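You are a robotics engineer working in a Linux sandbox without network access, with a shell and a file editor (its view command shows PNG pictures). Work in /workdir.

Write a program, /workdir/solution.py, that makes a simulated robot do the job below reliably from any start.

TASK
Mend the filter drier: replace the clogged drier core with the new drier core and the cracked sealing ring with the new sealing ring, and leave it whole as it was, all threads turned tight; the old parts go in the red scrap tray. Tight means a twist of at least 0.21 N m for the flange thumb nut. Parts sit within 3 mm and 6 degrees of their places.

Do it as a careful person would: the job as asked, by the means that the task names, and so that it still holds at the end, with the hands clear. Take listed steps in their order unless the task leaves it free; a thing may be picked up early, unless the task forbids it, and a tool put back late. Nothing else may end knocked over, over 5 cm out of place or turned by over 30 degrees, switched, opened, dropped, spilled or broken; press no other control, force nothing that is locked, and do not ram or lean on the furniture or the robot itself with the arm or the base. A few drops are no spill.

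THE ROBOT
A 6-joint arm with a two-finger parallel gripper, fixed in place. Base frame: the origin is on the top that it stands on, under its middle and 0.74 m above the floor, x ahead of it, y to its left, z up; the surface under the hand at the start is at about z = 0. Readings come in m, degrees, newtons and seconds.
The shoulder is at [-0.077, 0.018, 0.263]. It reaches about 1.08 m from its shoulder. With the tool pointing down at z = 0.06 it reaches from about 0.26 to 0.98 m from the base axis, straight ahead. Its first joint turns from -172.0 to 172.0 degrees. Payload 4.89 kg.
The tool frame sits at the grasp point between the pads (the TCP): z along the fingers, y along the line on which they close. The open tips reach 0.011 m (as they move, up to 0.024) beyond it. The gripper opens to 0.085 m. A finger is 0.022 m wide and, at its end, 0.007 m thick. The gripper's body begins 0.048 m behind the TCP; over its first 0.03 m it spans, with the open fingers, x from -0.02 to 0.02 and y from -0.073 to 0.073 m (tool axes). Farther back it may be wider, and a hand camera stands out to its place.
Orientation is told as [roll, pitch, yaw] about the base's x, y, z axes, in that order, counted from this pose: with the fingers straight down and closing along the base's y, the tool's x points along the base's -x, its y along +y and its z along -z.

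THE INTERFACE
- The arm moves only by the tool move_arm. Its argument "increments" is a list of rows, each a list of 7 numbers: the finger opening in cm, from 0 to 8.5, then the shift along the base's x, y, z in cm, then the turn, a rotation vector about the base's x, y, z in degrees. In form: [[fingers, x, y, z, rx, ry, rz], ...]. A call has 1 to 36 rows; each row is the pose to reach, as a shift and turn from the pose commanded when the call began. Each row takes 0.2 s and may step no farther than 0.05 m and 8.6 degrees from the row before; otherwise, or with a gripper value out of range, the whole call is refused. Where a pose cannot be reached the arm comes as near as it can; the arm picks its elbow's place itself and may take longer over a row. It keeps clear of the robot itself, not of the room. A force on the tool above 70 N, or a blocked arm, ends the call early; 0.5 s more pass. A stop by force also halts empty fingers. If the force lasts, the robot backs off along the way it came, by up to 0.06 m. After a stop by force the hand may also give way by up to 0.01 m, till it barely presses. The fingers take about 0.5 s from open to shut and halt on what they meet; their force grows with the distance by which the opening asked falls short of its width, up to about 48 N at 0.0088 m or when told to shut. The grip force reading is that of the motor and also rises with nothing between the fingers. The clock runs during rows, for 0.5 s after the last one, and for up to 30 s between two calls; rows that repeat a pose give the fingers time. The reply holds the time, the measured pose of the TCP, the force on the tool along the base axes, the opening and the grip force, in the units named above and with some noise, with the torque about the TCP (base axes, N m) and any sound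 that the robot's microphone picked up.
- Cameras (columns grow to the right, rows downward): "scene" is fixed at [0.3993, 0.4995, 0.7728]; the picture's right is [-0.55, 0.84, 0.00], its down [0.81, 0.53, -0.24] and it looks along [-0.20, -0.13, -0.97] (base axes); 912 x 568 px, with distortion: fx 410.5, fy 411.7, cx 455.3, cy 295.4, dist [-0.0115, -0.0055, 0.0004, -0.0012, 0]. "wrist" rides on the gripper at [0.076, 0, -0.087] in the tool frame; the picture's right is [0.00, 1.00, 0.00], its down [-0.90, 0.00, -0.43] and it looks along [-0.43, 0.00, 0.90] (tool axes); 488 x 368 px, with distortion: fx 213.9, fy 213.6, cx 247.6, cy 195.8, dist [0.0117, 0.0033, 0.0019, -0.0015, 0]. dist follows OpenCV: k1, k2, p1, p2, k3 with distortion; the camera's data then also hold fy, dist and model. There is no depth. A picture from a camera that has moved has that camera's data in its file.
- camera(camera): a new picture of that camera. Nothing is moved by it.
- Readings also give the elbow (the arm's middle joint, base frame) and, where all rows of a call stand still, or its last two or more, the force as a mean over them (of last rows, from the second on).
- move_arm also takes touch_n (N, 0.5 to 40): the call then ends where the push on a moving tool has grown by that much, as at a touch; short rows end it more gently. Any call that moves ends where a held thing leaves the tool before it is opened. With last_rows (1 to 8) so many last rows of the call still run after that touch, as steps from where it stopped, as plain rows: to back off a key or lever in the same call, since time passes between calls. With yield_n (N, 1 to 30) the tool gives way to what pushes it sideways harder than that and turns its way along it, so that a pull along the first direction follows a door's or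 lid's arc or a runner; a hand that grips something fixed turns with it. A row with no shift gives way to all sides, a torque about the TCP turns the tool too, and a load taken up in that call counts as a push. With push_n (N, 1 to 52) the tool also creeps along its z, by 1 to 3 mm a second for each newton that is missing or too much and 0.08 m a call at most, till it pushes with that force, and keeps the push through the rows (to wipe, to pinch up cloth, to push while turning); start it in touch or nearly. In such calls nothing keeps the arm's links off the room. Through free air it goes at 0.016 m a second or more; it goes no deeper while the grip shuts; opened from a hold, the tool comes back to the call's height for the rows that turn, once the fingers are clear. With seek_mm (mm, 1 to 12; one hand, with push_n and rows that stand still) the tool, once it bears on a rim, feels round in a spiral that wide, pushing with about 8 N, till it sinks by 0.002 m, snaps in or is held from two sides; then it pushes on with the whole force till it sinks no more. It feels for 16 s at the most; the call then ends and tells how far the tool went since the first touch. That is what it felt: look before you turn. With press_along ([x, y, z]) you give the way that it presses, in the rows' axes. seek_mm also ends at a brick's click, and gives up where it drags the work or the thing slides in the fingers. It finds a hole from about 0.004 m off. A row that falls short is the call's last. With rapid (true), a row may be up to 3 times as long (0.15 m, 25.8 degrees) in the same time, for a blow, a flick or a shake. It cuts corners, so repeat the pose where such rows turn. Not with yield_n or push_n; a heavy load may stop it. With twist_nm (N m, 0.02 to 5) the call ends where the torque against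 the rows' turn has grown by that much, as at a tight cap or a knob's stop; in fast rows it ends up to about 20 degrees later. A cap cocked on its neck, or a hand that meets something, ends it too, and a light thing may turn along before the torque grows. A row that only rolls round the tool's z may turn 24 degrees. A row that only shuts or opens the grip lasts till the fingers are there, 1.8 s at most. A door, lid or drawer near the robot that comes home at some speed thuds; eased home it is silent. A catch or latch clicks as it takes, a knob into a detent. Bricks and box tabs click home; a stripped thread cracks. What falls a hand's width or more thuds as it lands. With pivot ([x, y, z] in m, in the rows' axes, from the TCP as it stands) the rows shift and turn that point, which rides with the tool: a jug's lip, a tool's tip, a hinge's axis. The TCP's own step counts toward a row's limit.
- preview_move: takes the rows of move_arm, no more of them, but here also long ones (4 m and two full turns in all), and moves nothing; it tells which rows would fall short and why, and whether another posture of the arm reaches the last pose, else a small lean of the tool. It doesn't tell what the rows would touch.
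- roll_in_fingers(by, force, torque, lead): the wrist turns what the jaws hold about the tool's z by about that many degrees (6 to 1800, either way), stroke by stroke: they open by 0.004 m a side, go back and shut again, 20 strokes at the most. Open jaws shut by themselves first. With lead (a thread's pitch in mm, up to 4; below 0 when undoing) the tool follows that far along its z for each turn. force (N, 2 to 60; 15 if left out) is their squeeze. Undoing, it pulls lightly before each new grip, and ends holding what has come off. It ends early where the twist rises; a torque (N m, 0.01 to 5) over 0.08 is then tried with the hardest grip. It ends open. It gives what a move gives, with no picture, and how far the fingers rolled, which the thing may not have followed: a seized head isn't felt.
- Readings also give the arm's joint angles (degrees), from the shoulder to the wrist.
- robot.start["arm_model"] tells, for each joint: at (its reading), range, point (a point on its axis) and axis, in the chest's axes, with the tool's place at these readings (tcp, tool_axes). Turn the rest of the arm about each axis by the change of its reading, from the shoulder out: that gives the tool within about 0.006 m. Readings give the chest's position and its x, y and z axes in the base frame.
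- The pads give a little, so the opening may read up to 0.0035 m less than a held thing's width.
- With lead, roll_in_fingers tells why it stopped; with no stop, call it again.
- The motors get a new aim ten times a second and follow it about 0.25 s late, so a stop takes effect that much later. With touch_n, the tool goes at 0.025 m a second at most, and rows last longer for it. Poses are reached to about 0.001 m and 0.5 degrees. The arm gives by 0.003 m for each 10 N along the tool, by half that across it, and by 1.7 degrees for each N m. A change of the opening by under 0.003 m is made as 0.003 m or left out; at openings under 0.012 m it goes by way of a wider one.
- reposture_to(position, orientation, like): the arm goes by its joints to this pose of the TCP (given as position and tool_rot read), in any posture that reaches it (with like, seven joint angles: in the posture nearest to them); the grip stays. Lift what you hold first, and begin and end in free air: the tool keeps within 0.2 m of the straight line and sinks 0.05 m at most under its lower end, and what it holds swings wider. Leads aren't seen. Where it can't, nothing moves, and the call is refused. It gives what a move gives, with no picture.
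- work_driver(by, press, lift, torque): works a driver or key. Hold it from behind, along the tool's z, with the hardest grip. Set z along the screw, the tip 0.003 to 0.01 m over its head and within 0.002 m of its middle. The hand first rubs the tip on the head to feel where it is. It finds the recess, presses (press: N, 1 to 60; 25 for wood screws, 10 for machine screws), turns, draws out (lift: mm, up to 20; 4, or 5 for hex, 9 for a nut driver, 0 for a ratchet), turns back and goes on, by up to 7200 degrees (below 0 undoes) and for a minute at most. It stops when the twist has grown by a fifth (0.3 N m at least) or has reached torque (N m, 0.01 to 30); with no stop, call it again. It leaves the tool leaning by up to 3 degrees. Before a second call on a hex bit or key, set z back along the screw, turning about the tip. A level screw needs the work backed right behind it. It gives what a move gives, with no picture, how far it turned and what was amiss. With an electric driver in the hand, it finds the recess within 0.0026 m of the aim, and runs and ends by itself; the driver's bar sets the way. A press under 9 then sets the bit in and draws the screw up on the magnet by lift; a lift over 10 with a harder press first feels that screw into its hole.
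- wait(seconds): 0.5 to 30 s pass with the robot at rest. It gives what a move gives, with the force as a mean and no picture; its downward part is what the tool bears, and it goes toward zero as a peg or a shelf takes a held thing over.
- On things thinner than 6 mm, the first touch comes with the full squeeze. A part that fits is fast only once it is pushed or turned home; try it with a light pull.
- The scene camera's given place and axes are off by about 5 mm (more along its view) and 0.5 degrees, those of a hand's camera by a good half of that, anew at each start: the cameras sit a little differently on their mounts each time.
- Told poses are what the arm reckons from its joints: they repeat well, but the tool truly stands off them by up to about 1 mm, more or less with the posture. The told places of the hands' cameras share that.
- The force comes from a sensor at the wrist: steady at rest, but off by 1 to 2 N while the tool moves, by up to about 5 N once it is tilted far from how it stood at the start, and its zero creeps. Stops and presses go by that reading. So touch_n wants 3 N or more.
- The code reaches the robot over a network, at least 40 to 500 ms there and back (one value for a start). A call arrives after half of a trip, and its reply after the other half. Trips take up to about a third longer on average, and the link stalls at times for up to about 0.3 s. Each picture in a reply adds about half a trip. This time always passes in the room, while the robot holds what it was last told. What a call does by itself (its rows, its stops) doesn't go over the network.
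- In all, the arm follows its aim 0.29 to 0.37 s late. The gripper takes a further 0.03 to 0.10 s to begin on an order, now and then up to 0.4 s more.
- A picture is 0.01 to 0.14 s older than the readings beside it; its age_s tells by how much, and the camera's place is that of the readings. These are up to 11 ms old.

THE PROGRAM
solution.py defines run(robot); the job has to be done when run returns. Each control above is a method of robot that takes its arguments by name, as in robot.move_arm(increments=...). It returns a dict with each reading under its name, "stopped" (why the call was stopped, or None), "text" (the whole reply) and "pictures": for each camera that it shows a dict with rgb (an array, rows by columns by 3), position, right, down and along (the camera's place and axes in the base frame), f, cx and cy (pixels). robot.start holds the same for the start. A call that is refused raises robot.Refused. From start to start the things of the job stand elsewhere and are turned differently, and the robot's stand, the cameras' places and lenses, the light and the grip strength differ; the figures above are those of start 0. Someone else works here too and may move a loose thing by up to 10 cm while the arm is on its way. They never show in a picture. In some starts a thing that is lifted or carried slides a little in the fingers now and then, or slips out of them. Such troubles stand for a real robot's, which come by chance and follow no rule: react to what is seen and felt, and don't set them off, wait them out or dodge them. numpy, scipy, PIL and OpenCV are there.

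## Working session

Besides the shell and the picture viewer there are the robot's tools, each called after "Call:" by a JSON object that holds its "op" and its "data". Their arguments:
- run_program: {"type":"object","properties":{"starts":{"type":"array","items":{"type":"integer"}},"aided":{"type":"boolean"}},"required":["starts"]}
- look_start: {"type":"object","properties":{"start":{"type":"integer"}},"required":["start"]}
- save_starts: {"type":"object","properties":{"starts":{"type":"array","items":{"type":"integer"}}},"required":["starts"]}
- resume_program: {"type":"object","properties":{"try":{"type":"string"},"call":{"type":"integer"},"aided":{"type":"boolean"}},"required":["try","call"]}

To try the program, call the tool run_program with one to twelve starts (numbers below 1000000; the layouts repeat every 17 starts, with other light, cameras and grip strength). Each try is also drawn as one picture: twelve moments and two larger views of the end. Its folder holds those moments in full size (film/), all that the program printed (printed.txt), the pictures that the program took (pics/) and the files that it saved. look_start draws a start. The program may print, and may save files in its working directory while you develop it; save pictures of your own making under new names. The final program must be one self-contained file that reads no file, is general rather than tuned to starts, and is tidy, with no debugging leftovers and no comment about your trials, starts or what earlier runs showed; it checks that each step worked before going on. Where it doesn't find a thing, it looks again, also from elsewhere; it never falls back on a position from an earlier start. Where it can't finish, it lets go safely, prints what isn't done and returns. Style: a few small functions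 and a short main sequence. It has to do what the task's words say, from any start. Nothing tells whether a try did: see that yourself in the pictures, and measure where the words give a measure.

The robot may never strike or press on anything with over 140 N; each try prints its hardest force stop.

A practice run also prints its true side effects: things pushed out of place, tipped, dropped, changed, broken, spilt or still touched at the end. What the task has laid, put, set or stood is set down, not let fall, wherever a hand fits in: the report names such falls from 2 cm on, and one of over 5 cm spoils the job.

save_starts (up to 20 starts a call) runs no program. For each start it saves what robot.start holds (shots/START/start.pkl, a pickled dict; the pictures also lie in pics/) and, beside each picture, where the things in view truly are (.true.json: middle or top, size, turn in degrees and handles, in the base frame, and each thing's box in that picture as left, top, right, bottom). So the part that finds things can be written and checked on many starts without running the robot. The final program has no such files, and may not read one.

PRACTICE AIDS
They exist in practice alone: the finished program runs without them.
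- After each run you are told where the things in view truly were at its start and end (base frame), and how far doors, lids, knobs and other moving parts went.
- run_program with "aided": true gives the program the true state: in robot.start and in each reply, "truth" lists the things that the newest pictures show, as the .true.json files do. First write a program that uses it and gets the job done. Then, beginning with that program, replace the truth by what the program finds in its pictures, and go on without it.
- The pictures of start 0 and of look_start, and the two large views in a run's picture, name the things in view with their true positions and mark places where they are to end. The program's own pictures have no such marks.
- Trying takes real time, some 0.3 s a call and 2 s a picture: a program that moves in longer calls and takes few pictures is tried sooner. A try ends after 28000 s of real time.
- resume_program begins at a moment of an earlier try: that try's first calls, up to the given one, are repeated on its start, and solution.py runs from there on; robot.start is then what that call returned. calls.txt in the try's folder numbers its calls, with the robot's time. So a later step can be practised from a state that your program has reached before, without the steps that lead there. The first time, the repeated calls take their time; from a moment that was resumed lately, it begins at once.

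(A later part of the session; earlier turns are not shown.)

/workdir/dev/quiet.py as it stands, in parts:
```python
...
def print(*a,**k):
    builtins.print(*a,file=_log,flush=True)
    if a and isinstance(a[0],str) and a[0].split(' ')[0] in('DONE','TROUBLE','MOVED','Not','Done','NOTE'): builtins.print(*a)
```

View /workdir/m1.png

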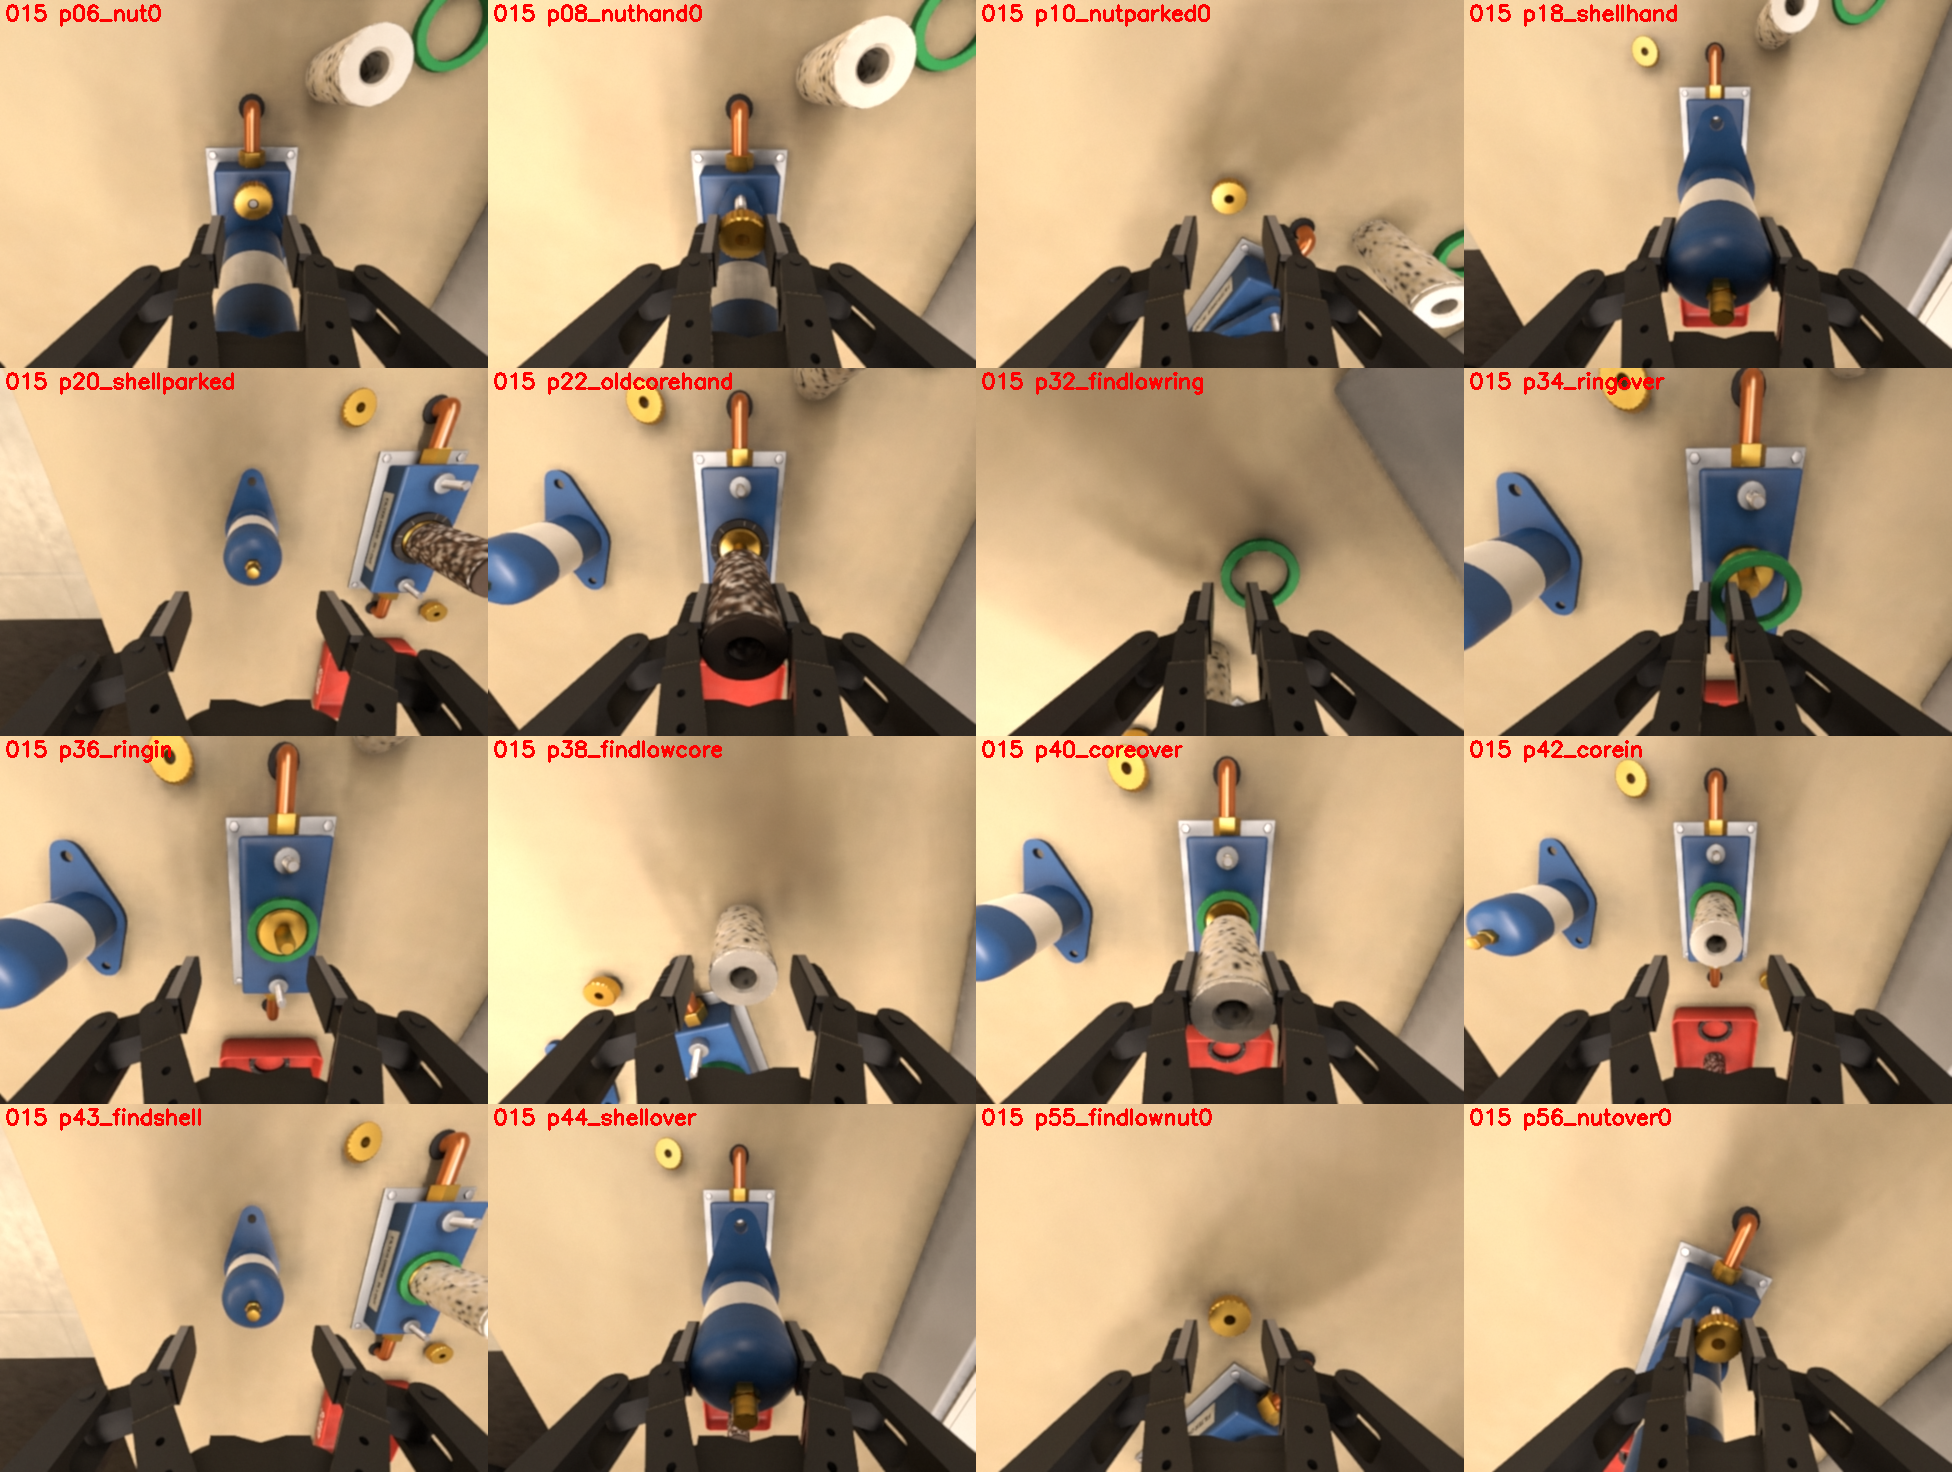

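```bash
cd /workdir; cat > dev/vis.py <<'E'
import numpy as np, cv2
from scipy.spatial.transform import Rotation as Rot
from scipy.optimize import least_squares
from scipy import ndimage
UP=np.array([0,0,1.])
def heading(a): return np.array([np.cos(np.radians(a)),np.sin(np.radians(a)),0])
def level(p,z): return np.array([p[0],p[1],z])
class View:
    def __init__(s,pic,mount=np.zeros(6)):
        axes=np.array([pic['right'],pic['down'],pic['along']])
        s.pic=pic; s.rgb=np.float32(pic['rgb'])
        s.eye=pic['position']+mount[:3]@axes
        s.axes=Rot.from_rotvec(mount[3:]).as_matrix()@axes
    def pixels(s,points):
        x,y,z=np.moveaxis((points-s.eye)@s.axes.T,-1,0)
        x,y=np.clip(np.array([x,y])/np.maximum(z,1e-4),-2,2)
        k1,k2,p1,p2,k3=s.pic['dist']; r=x*x+y*y; k=1+r*(k1+r*(k2+r*k3))
        return np.stack([s.pic['f']*(x*k+2*p1*x*y+p2*(r+2*x*x))+s.pic['cx'],s.pic['fy']*(y*k+2*p2*x*y+p1*(r+2*y*y))+s.pic['cy']],-1)
    def colours(s,points,inter=cv2.INTER_LINEAR):
        return cv2.remap(s.rgb,np.float32(s.pixels(points)),None,inter,borderMode=cv2.BORDER_REPLICATE)
    def plan(s,centre,half,cell):
        t=np.arange(-round(half/cell),round(half/cell)+1)*cell
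        grid=centre+np.stack([*np.meshgrid(t,t),np.zeros((len(t),len(t)))],-1)
        return grid,s.colours(grid)
E
cat > dev/data.py <<'E'
import pickle,glob,numpy as np,re
def load(f): return pickle.load(open(f,'rb'))
def files(pat): return sorted(glob.glob('/workdir/runs/'+pat+'.pkl'))
def things(d,name): return [a for a in (d['truth'] or []) if a['name']==name]
def cen(a): return np.array(a.get('centre',a.get('top')))
def short(f): return '/'.join(f.split('/')[-2:])[:-4]
E
cat > dev/t1.py <<'E'
import sys; sys.path.insert(0,'dev')
from vis import *; from data import *
np.set_printoptions(precision=2,suppress=True,linewidth=200)
d=load(files('012_start1/p01*')[0]); print({k:v for k,v in d['pic'].items() if k!='rgb'})
ims=[]
for f,name,dz in [(files('015_start32/p02*')[0],'flange thumb nut',.008),(files('015_start32/p06*')[0],'flange thumb nut',.008),(files('015_start32/p10*')[0],'flange thumb nut',.008),(files('015_start32/p55*')[0],'flange thumb nut',.008),(files('015_start32/p56*')[0],'flange thumb nut',.008),(files('015_start32/p38*')[0],'new drier core',.0375),(files('015_start32/p40*')[0],'new drier core',.0375),(files('015_start32/p32*')[0],'new sealing ring',.004),(files('015_start32/p34*')[0],'new sealing ring',.004),(files('015_start32/p25*')[0],'cracked sealing ring',.004)]:
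    d=load(f); a=min(things(d,name),key=lambda a:np.linalg.norm(cen(a)-d['pos'])); print(short(f),a)
    g,im=View(d['pic']).plan(cen(a)+dz*UP,.036,.0002); im=np.uint8(im[:,:,::-1]).copy()
    for r in range(5,36,5): cv2.circle(im,(180,180),r*5,(0,0,255) if r%10==0 else (255,255,0),1)
    ims.append(im)
cv2.imwrite('m1.png',np.vstack([np.hstack(ims[:5]),np.hstack(ims[5:])]))
E
python3 dev/t1.py
```

```text
{'position': array([0.37, 0.54, 0.42]), 'right': array([-0., -1., -0.]), 'down': array([-0.9 ,  0.  ,  0.44]), 'along': array([-0.44,  0.  , -0.9 ]), 'f': 213.9, 'cx': 247.6, 'cy': 195.8, 'fy': 213.6, 'dist': array([ 0.01,  0.  ,  0.  , -0.  ,  0.  ]), 'model': 'radial', 'age_s': 0.036}
015_start32/p02_cal0 {'name': 'flange thumb nut', 'centre': [0.462, 0.293, 0.058], 'size': [0.028, 0.028, 0.016], 'yaw': 45.0, 'tilt': 0, 'foot_top_z': [0.05, 0.066]}
015_start32/p06_nut0 {'name': 'flange thumb nut', 'centre': [0.462, 0.293, 0.058], 'size': [0.028, 0.028, 0.016], 'yaw': 45.0, 'tilt': 0, 'foot_top_z': [0.05, 0.066]}
015_start32/p10_nutparked0 {'name': 'flange thumb nut', 'centre': [0.473, 0.191, 0.008], 'size': [0.028, 0.028, 0.016], 'yaw': -106.0, 'tilt': 0, 'foot_top_z': [0.0, 0.016]}
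015_start32/p55_findlownut0 {'name': 'flange thumb nut', 'centre': [0.473, 0.191, 0.008], 'size': [0.028, 0.028, 0.016], 'yaw': -106.0, 'tilt': 0, 'foot_top_z': [0.0, 0.016]}
015_start32/p56_nutover0 {'name': 'flange thumb nut', 'centre': [0.462, 0.292, 0.081], 'size': [0.028, 0.028, 0.016], 'yaw': -121.0, 'tilt': 0, 'foot_top_z': [0.073, 0.089]}
015_start32/p38_findlowcore {'name': 'new drier core', 'centre': [0.354, 0.277, 0.038], 'size': [0.037, 0.037, 0.075], 'yaw': 43.0, 'tilt': 0, 'foot_top_z': [0.0, 0.075]}
015_start32/p40_coreover {'name': 'new drier core', 'centre': [0.501, 0.332, 0.116], 'size': [0.037, 0.037, 0.075], 'yaw': 60.0, 'tilt': 0, 'foot_top_z': [0.079, 0.154]}
015_start32/p32_findlowring {'name': 'new sealing ring', 'centre': [0.269, 0.319, 0.004], 'size': [0.055, 0.055, 0.008], 'yaw': 20.0, 'tilt': 0, 'foot_top_z': [0.0, 0.008]}
015_start32/p34_ringover {'name': 'new sealing ring', 'centre': [0.501, 0.333, 0.071], 'size': [0.055, 0.055, 0.008], 'yaw': 66.0, 'tilt': 0, 'foot_top_z': [0.067, 0.075]}
015_start32/p25_oldring {'name': 'cracked sealing ring', 'centre': [0.502, 0.332, 0.04], 'size': [0.055, 0.055, 0.008], 'yaw': 45.0, 'tilt': 0, 'foot_top_z': [0.036, 0.044]}
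```

View /workdir/m1.png

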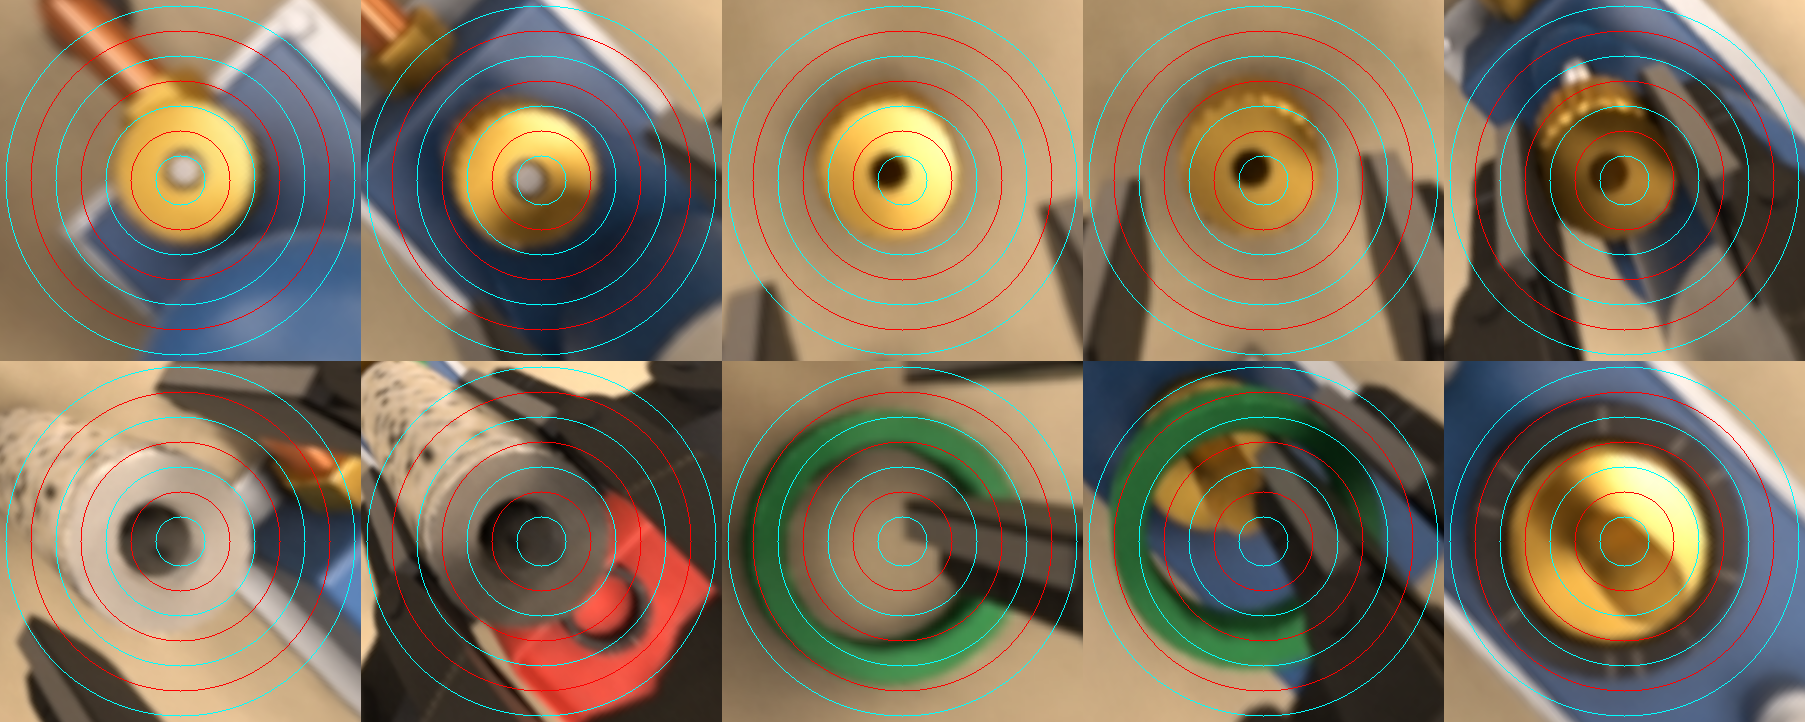

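```bash
cd /workdir; cat >> dev/vis.py <<'E'
from scipy.signal import fftconvolve
def roundness(image,radii,cell):
    """How well each cell of a plan fits as the middle of circles with these radii (1 at best)."""
    smooth=cv2.GaussianBlur(image,(0,0),1)
    slope=(cv2.Sobel(smooth,-1,1,0)+1j*cv2.Sobel(smooth,-1,0,1))/(8000*cell)
    energy=(abs(slope)**2).sum(-1)
    edges=(slope**2).sum(-1)/(ndimage.maximum_filter(energy,int(.004/cell)|1)+G0**2)
    n=int(max(radii)/cell)+4; t=np.arange(-n,n+1); spoke=t+1j*t[:,None]
    rings=[np.exp(-((abs(spoke)-r/cell)/W)**2) for r in radii]
    kernel=sum(ring/ring.sum()*r**.5 for ring,r in zip(rings,radii))/sum(r**.5 for r in radii)*np.exp(-2j*np.angle(spoke))
    return fftconvolve(edges,kernel,'same').real
G0=6; W=1.2
def circle(view,guess,radii,reach=.008,cell=.0004):
    grid,image=view.plan(guess,reach+max(radii)+.003,cell)
    score=roundness(image,radii,cell)
    score[np.linalg.norm(grid-guess,axis=-1)>reach]=-1
    i,j=np.unravel_index(score.argmax(),score.shape); near=np.s_[i-2:i+3,j-2:j+3]
    w=np.maximum(score[near]-.85*score[i,j],0)[...,None]
    return (grid[near]*w).sum((0,1))/w.sum(),score[i,j]
NUT=(.014,.0037); CORE=(.0185,.0073); RING=(.0275,.021)
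def calibrate(pics,c,yaw):
    def studs(x): return [level(x[:2],.066)+s*.056*heading(x[2]) for s in(-1,1)]
    x=np.r_[c[:2],yaw,np.zeros(6)]
    for reach in(.012,.003):
        seen=[]
        for pic in pics:
            view=View(pic,x[3:])
            for k,p in enumerate(studs(x)):
                if np.linalg.norm((p-view.eye)[:2])>.16: continue
                q,score=circle(view,p,NUT,reach)
                if score>.25: seen.append((pic,k,view.pixels(q),score))
        def misfit(x): return np.concatenate([(View(pic,x[3:]).pixels(studs(x)[k])-px)/.3 for pic,k,px,_ in seen]+[x[3:6]/.003,x[6:]/.005])
        fit=least_squares(misfit,x,x_scale=[.001,.001,1]+[.001]*3+[.005]*3,loss='soft_l1',f_scale=2); x=fit.x
    return level(x[:2],0),x[2],x[3:],fit.fun,[s[3] for s in seen]
E
cat > dev/t2.py <<'E'
import sys,os,time; sys.path.insert(0,'dev')
from vis import *; from data import *
np.set_printoptions(precision=1,suppress=True,linewidth=200)
M={}; E={}
for f in files('01[2345]_start*/p*_cal0'):
    r=os.path.basename(os.path.dirname(f)); ds=[load(g) for g in files(r+'/p*_cal?')]
    sh=things(ds[0],'drier shell')[0]; c=cen(sh); t=time.time()
    c1,yaw,m,res,sc=calibrate([d['pic'] for d in ds],c+[.003,-.002,0],sh['yaw']+2); M[r]=m
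    print(r,(c1-c)[:2]*1000,'%.2f'%(yaw-sh['yaw']),m[:3]*1000,np.degrees(m[3:])*10,'rms %.2f'%np.sqrt(np.mean(res[:-6]**2)),len(sc),'%.2f'%min(sc),'%.1fs'%(time.time()-t))
    for pat,name,dz,rad in(('nut?','flange thumb nut',.008,NUT),('nutparked?','flange thumb nut',.008,NUT),('findlownut?','flange thumb nut',.008,NUT),('nuthand?','flange thumb nut',.008,NUT),('nutover?','flange thumb nut',.008,NUT),('findcore','new drier core',.0375,CORE),('findlowcore','new drier core',.0375,CORE),('corehand*','new drier core',.0375,CORE),('findring','new sealing ring',.004,RING),('findlowring','new sealing ring',.004,RING),('ringhand','new sealing ring',.004,RING),('oldring','cracked sealing ring',.004,RING)):
        for g in files(r+'/p??_'+pat):
            d=load(g); T=things(d,name)
            if not T: continue
            a=min(T,key=lambda a:np.linalg.norm(cen(a)-d['pos']))
            if a['tilt']>2: continue
            p=cen(a)+dz*UP; q,s=circle(View(d['pic'],m),p,rad); e=Rot.from_euler('xyz',d['rot'],degrees=True).inv().apply(q-p)*1000
            E.setdefault(pat,[]).append([e[0],e[1],s*100])
for k,e in E.items():
    e=np.array(e); print(k,len(e),'mean',e.mean(0),'sd',e.std(0),'max',abs(e[:,:2]).max(0),'minscore %.0f'%e[:,2].min())
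pickle.dump(M,open('dev/mounts.pkl','wb'))
E
python3 dev/t2.py
```

```text
012_start1 [-0.4  0.3] 0.02 [ 1.3  1.5 -1.2] [-0.5 -0.5  2.1] rms 0.72 8 0.32 0.2s
013_start2 [-0.5  0.1] 0.07 [-0.1  1.4 -3. ] [-3.6  0.2  1.1] rms 0.95 8 0.36 0.2s
013_start3 [ 0.5 -0.7] -0.01 [ 1.3  3.6 -1.5] [ 0.6 -1.7  2.3] rms 0.65 8 0.31 0.2s
013_start4 [ 0.4 -0.3] -0.03 [1.5 0.3 0.4] [-1.5 -0.5 -0.7] rms 0.65 8 0.40 0.2s
014_start10 [ 0.  -0.1] 0.11 [-1.7 -0.7  0.3] [-1.8 -0.1  0.6] rms 0.47 8 0.46 0.2s
014_start11 [-0.   0.1] -0.14 [1.  0.7 4.3] [ 0.   1.7 -0.8] rms 0.85 8 0.40 0.2s
014_start12 [-0.2 -0.3] 0.23 [0.6 0.6 0.7] [-2.4 -0.1 -0.9] rms 0.57 8 0.42 0.2s
014_start13 [-0.2 -0.3] 0.12 [-0.6 -3.9  1.8] [-1.6 -0.4  2.5] rms 0.67 8 0.32 0.2s
014_start14 [-0.6 -0.1] 0.04 [-0.1  4.9 -0.5] [-2.2  0.7  0.1] rms 0.65 8 0.44 0.2s
014_start15 [0.3 1.1] 0.19 [ 2.7 -0.2 -2.9] [-1.9 -1.3  2.2] rms 0.87 8 0.27 0.2s
014_start16 [0.2 0.2] -0.01 [ 0.3  3.3 -3.6] [-0.4 -1.5  0.8] rms 0.59 8 0.37 0.2s
014_start5 [-0.5  0.2] 0.21 [ 0.7  1.8 -3. ] [-0.2 -0.6  0.9] rms 0.94 8 0.44 0.2s
014_start6 [-0.4 -0.1] -0.13 [ 6.7  1.2 -2.2] [-1.6 -0.8 -1.6] rms 0.49 8 0.32 0.2s
014_start7 [ 0.6 -0.8] 0.18 [ 2.2 -3.  -0.7] [-2.6 -0.7 -0.7] rms 0.76 8 0.35 0.2s
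014_start8 [-0.3 -0.4] -0.07 [ 0.6 -0.5 -2. ] [-2.  -0.5  0.7] rms 0.73 8 0.35 0.2s
014_start9 [ 0.  -0.3] -0.02 [0.1 0.9 3.4] [-0.1  1.5 -1.4] rms 0.39 8 0.46 0.2s
015_start11 [0.  0.2] -0.25 [0.4 0.9 4.5] [-0.5  0.9 -2.8] rms 0.45 8 0.40 0.2s
015_start12 [-0.2 -0.3] 0.13 [0.6 0.5 0.5] [-2.   0.4 -1.6] rms 0.59 8 0.41 0.2s
015_start20 [0.9 0.6] 0.02 [2.7 1.6 1.4] [-1.4 -0.8 -1.8] rms 0.88 8 0.28 0.2s
015_start21 [0.6 0.3] 0.20 [1.1 1.2 0.4] [-1.2 -0.1 -0.7] rms 0.41 8 0.34 0.2s
015_start22 [-0.5 -0.1] -0.07 [ 0.3  0.8 -4.5] [-2.8  0.7 -1.1] rms 0.68 8 0.37 0.2s
015_start23 [-0.7 -0.5] -0.29 [ 2.8 -1.5 -4.2] [-1.6 -0.4  0.1] rms 0.55 8 0.47 0.2s
015_start25 [-1.7 -0.5] -0.10 [ 2.   0.2 -0.8] [-1.5 -0.4  1.8] rms 0.89 8 0.37 0.2s
015_start26 [-0.1 -0.2] -0.04 [ 2.8 -1.2 -1.7] [-1.6 -1.7 -1.4] rms 0.55 8 0.38 0.2s
015_start27 [0.3 0.3] 0.05 [ 3.8  1.5 -5.2] [ 1.1 -0.6 -1.7] rms 0.61 8 0.35 0.2s
015_start30 [0.3 0.5] 0.09 [1.4 2.8 3.7] [-0.1 -0.1 -1. ] rms 0.47 8 0.40 0.2s
015_start31 [-0.6 -0.4] 0.06 [2.4 5.3 5.1] [-0.6 -0.7  1.8] rms 0.92 8 0.32 0.2s
015_start32 [0.3 0.3] 0.10 [-2.1  3.  -4.8] [-0.8  0.7 -0.3] rms 0.39 8 0.46 0.2s
nut? 41 mean [ 0.6 -0.1 44.7] sd [0.4 0.7 6. ] max [1.7 1.9] minscore 32
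nutparked? 18 mean [ 0.5 -0.1 57.3] sd [ 0.6  0.5 10.8] max [1.3 1.3] minscore 34
findlownut? 4 mean [ 0.7  0.3 54. ] sd [0.3 0.4 3.5] max [1.1 0.6] minscore 50
nuthand? 19 mean [ 1.1  0.1 26.3] sd [0.6 0.7 3.8] max [2.4 1.8] minscore 17
nutover? 4 mean [ 1.5  0.6 34.5] sd [0.5 0.3 6.7] max [2.2 1. ] minscore 26
findcore 16 mean [-0.3  0.3 37.1] sd [0.6 0.5 4.1] max [1.1 1.1] minscore 29
findlowcore 16 mean [-0.6  0.4 27.3] sd [0.7 0.6 3.2] max [1.5 1.9] minscore 22
corehand* 29 mean [ 0.  -0.2 20.5] sd [1.  0.7 2.2] max [1.7 1.9] minscore 17
findring 17 mean [ 0.2 -0.3 48.3] sd [0.6 0.5 5.7] max [1.5 1.4] minscore 39
findlowring 17 mean [-0.2 -0.4 32.9] sd [0.5 0.4 3.6] max [1.  1.1] minscore 28
ringhand 17 mean [ 0.4 -0.2 26.2] sd [0.5 1.2 2.9] max [1.3 2.4] minscore 21
oldring 5 mean [ 0.4 -0.6 30.9] sd [0.6 0.3 3.1] max [1.2 1.1] minscore 26
```

```bash
cd /workdir; cat > dev/t3.py <<'E'
import sys,os,time; sys.path.insert(0,'dev')
from vis import *; from data import *
np.set_printoptions(precision=2,suppress=True,linewidth=200)
M=load('dev/mounts.pkl'); S={}
for r,m in M.items():
  for g in files(r+'/p*'):
    d=load(g)
    if d['pic']['rgb'].shape[1]>500: continue
    v=View(d['pic'],m); table=np.median(v.rgb[:200].reshape(-1,3),0)
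    for name,dz,rad in(('flange thumb nut',.008,.009),('new drier core',.0375,.013),('new sealing ring',.004,.0243),('drier shell',.03,.0),('scrap',0,.02)):
      for a in things(d,name):
        if (a.get('tilt') or 0)>2: continue
        p=cen(a)+dz*UP; px=v.pixels(p)
        if not(30<px[0]<458 and 30<px[1]<200): continue
        if name=='new drier core' and any(np.linalg.norm((cen(s)-p)[:2])<.03 for s in things(d,'drier shell')): continue
        if name=='new sealing ring' and p[2]>.02: continue
        pts=p+rad*np.array([[heading(t) for t in range(0,360,15)]]); col=np.median(v.colours(pts)[0],0)
        L=np.log((col+10)/(table+10)); La=np.log(col+10)
        S.setdefault(name,[]).append([L[1],L[0]-L[1],L[2]-L[1],La[0]-La[1],La[2]-La[1],col[1]])
    La=np.log(table+10); S.setdefault('table',[]).append([0,0,0,La[0]-La[1],La[2]-La[1],table[1]])
for k,e in S.items():
    print(k,len(e)); print(np.percentile(e,[0,2,10,50,90,98,100],axis=0).T)
E
python3 dev/t3.py
```

```text
flange thumb nut 238
[[ -0.85  -0.28  -0.14   0.23   0.51   0.6    0.67]
 [ -0.21  -0.18  -0.15   0.04   0.12   0.14   0.15]
 [ -0.75  -0.62  -0.57  -0.48  -0.05   0.2    0.24]
 [ -0.02  -0.01   0.     0.18   0.28   0.32   0.34]
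 [ -0.93  -0.9   -0.86  -0.73  -0.29  -0.05  -0.  ]
 [ 47.54  94.86 123.38 188.18 245.27 254.95 255.  ]]
new sealing ring 138
[[ -0.35  -0.32  -0.21  -0.07   0.06   0.22   0.41]
 [ -0.96  -0.91  -0.9   -0.84  -0.71  -0.61  -0.6 ]
 [ -0.41  -0.37  -0.31  -0.28  -0.24  -0.22  -0.2 ]
 [ -0.82  -0.81  -0.79  -0.71  -0.59  -0.52  -0.47]
 [ -0.67  -0.62  -0.58  -0.53  -0.48  -0.47  -0.43]
 [ 90.16  93.06 102.45 136.58 177.9  195.34 214.07]]
scrap 150
[[ -0.86  -0.81  -0.73  -0.64  -0.52  -0.35  -0.  ]
 [  0.33   0.6    0.66   0.77   0.82   0.83   0.83]
 [ -0.08   0.02   0.04   0.07   0.1    0.12   0.14]
 [  0.67   0.75   0.84   0.91   0.96   0.99   1.  ]
 [ -0.26  -0.25  -0.22  -0.19  -0.15  -0.13  -0.1 ]
 [ 51.01  52.16  59.15  71.2   90.39  98.97 105.7 ]]
table 550
[[  0.     0.     0.     0.     0.     0.     0.  ]
 [  0.     0.     0.     0.     0.     0.     0.  ]
 [  0.     0.     0.     0.     0.     0.     0.  ]
 [  0.06   0.07   0.08   0.12   0.19   0.23   0.54]
 [ -0.34  -0.33  -0.31  -0.25  -0.22  -0.18  -0.11]
 [ 65.   100.98 114.   140.5  178.   199.   211.  ]]
drier shell 99
[[ -1.19  -0.99  -0.91  -0.28   0.31   0.51   0.55]
 [ -0.54  -0.49  -0.36  -0.09  -0.     0.05   0.13]
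 [ -0.57  -0.33  -0.23   0.02   0.5    0.55   0.57]
 [ -0.38  -0.35  -0.26   0.06   0.15   0.17   0.25]
 [ -0.83  -0.56  -0.48  -0.21   0.24   0.3    0.3 ]
 [ 36.38  46.35  57.87 109.97 201.6  222.24 232.94]]
new drier core 70
[[ -0.09   0.05   0.25   0.38   0.48   0.54   0.55]
 [ -0.18  -0.16  -0.13  -0.1   -0.07  -0.05  -0.03]
 [  0.05   0.1    0.13   0.16   0.22   0.25   0.26]
 [ -0.02  -0.02  -0.01   0.03   0.08   0.11   0.12]
 [ -0.18  -0.16  -0.13  -0.09  -0.02  -0.     0.  ]
 [118.12 159.64 189.11 219.58 254.59 254.99 255.  ]]
```

```bash
cd /workdir; cat > dev/t4.py <<'E'
import sys,os,time; sys.path.insert(0,'dev')
import vis
from vis import *; from data import *
np.set_printoptions(precision=2,suppress=True,linewidth=200)
M=load('dev/mounts.pkl'); S={}
def band(image,lo,hi,cell):
    n=int(hi/cell)+1; t=np.arange(-n,n+1)*cell; r=np.hypot(t,t[:,None]); k=np.float32((r>=lo)&(r<=hi))
    return cv2.filter2D(np.float32(image),-1,k/k.sum())
for r,m in M.items():
  for g in files(r+'/p*'):
    if not re.search('survey|cal[02]|find|nutparked|shellparked|end',g): continue
    d=load(g)
    v=View(d['pic'],m); table=np.median(v.rgb[:200].reshape(-1,3),0); cell=.001
    for name,z,rad in(('flange thumb nut',.016,NUT),('new drier core',.075,CORE),('new sealing ring',.008,RING)):
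      c=level(np.array(d['pos'])+(v.eye-d['pos'])*.5,z); grid,im=v.plan(c,min(.33,d['pos'][2]*1.2),cell)
      px=v.pixels(grid); ok=(px[...,0]>8)&(px[...,0]<480)&(px[...,1]>8)&(px[...,1]<360)
      sc=roundness(im,rad,cell)
      L=np.log((im+10)/(table+10)); 
      if name=='new sealing ring': col=band((L[...,0]-L[...,1]<-.35)&(L[...,2]-L[...,1]<0),.022,.0265,cell)
      else:
        hole=band(L[...,1],rad[1]+.001,rad[0]-.001,cell)-band(L[...,1],0,rad[1]*.8,cell)
        tint=L[...,2]-L[...,1]
        mask=((tint>.03)&(tint<.35)&(L[...,0]-L[...,1]>-.25)&(L[...,1]>-.2)) if name=='new drier core' else (((tint<-.15)|(im[...,1]>240))&(abs(L[...,0]-L[...,1])<.3))
        col=band(mask,rad[1]+.001,rad[0]-.001,cell)*np.clip(hole/.3,0,1)
      tot=sc*col*ok; rest=tot.copy()
      for a in things(d,name):
        p=level(cen(a),z); near=np.linalg.norm(grid-p,axis=-1); rest[near<.012]=0
        q=v.pixels(p)
        if abs(cen(a)[2]-z/2)<.002 and 30<q[0]<458 and 25<q[1]<215 and (near<.004).any(): S.setdefault(name+' true',[]).append((tot[near<.004].max(),short(g),sc[near<.004].max(),col[near<.004].max()))
      S.setdefault(name+' false',[]).append((rest.max(),short(g),*px.reshape(-1,2)[rest.argmax()]))
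for k,e in S.items():
    e.sort(reverse='false' in k); print(k,len(e),np.percentile([a[0] for a in e],[0,5,50,95,100]))
    for a in e[:6]: print('   %.2f %s %.2f %.2f'%a)
E
time python3 dev/t4.py
```

```text
flange thumb nut false 187 [0.   0.   0.05 0.14 0.18]
   0.18 014_start11/p04_cal2 248.23 259.71
   0.18 014_start13/p02_cal0 192.29 136.45
   0.17 015_start31/p02_cal0 303.20 131.39
   0.16 014_start8/p04_cal2 246.59 258.66
   0.16 012_start1/p02_survey_s 476.50 308.35
   0.16 014_start15/p02_cal0 299.11 139.64
new drier core false 187 [0.   0.   0.04 0.1  0.49]
   0.49 014_start11/p12_findcore 249.26 205.01
   0.12 015_start32/p60_end 215.64 161.97
   0.11 015_start26/p01_survey 280.53 142.86
   0.11 015_start32/p01_survey 213.62 140.39
   0.11 015_start23/p01_survey 281.61 142.87
   0.10 015_start22/p01_survey 213.61 143.28
new sealing ring true 79 [0.18 0.28 0.55 0.61 0.66]
   0.18 015_start31/p10_nutparked0 0.18 1.00
   0.25 013_start3/p08_findlowring 0.33 0.85
   0.26 012_start1/p33_findlowring 0.33 0.84
   0.27 013_start4/p08_findlowring 0.33 0.86
   0.29 014_start11/p08_findlowring 0.33 0.87
   0.30 014_start12/p08_findlowring 0.35 0.87
new sealing ring false 187 [0.   0.   0.05 0.12 0.58]
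   0.58 014_start11/p12_findcore 134.37 195.74
   0.17 015_start32/p01_survey 324.59 216.98
   0.16 014_start10/p01_survey 363.57 211.62
   0.14 014_start7/p01_survey 372.70 56.80
   0.13 015_start32/p43_findshell 419.41 174.24
   0.13 014_start6/p02_cal0 349.25 184.23
new drier core true 56 [0.39 0.48 0.58 0.66 0.67]
   0.39 015_start23/p10_nutparked0 0.44 0.89
   0.43 014_start5/p12_findcore 0.44 0.98
   0.44 014_start13/p12_findcore 0.44 1.00
   0.49 014_start9/p12_findcore 0.49 1.00
   0.49 014_start10/p12_findcore 0.49 1.00
   0.50 014_start6/p12_findcore 0.50 0.99
flange thumb nut true 28 [0.39 0.42 0.59 0.66 0.67]
   0.39 015_start31/p15_nutparked1 0.39 1.00
   0.41 015_start26/p10_nutparked0 0.41 1.00
   0.42 015_start25/p15_nutparked1 0.42 1.00
   0.46 015_start12/p15_nutparked1 0.46 1.00
   0.47 015_start12/p10_nutparked0 0.47 1.00
   0.48 015_start30/p10_nutparked0 0.48 1.00
real	0m43.232s
user	0m42.204s
sys	0m1.488s
```

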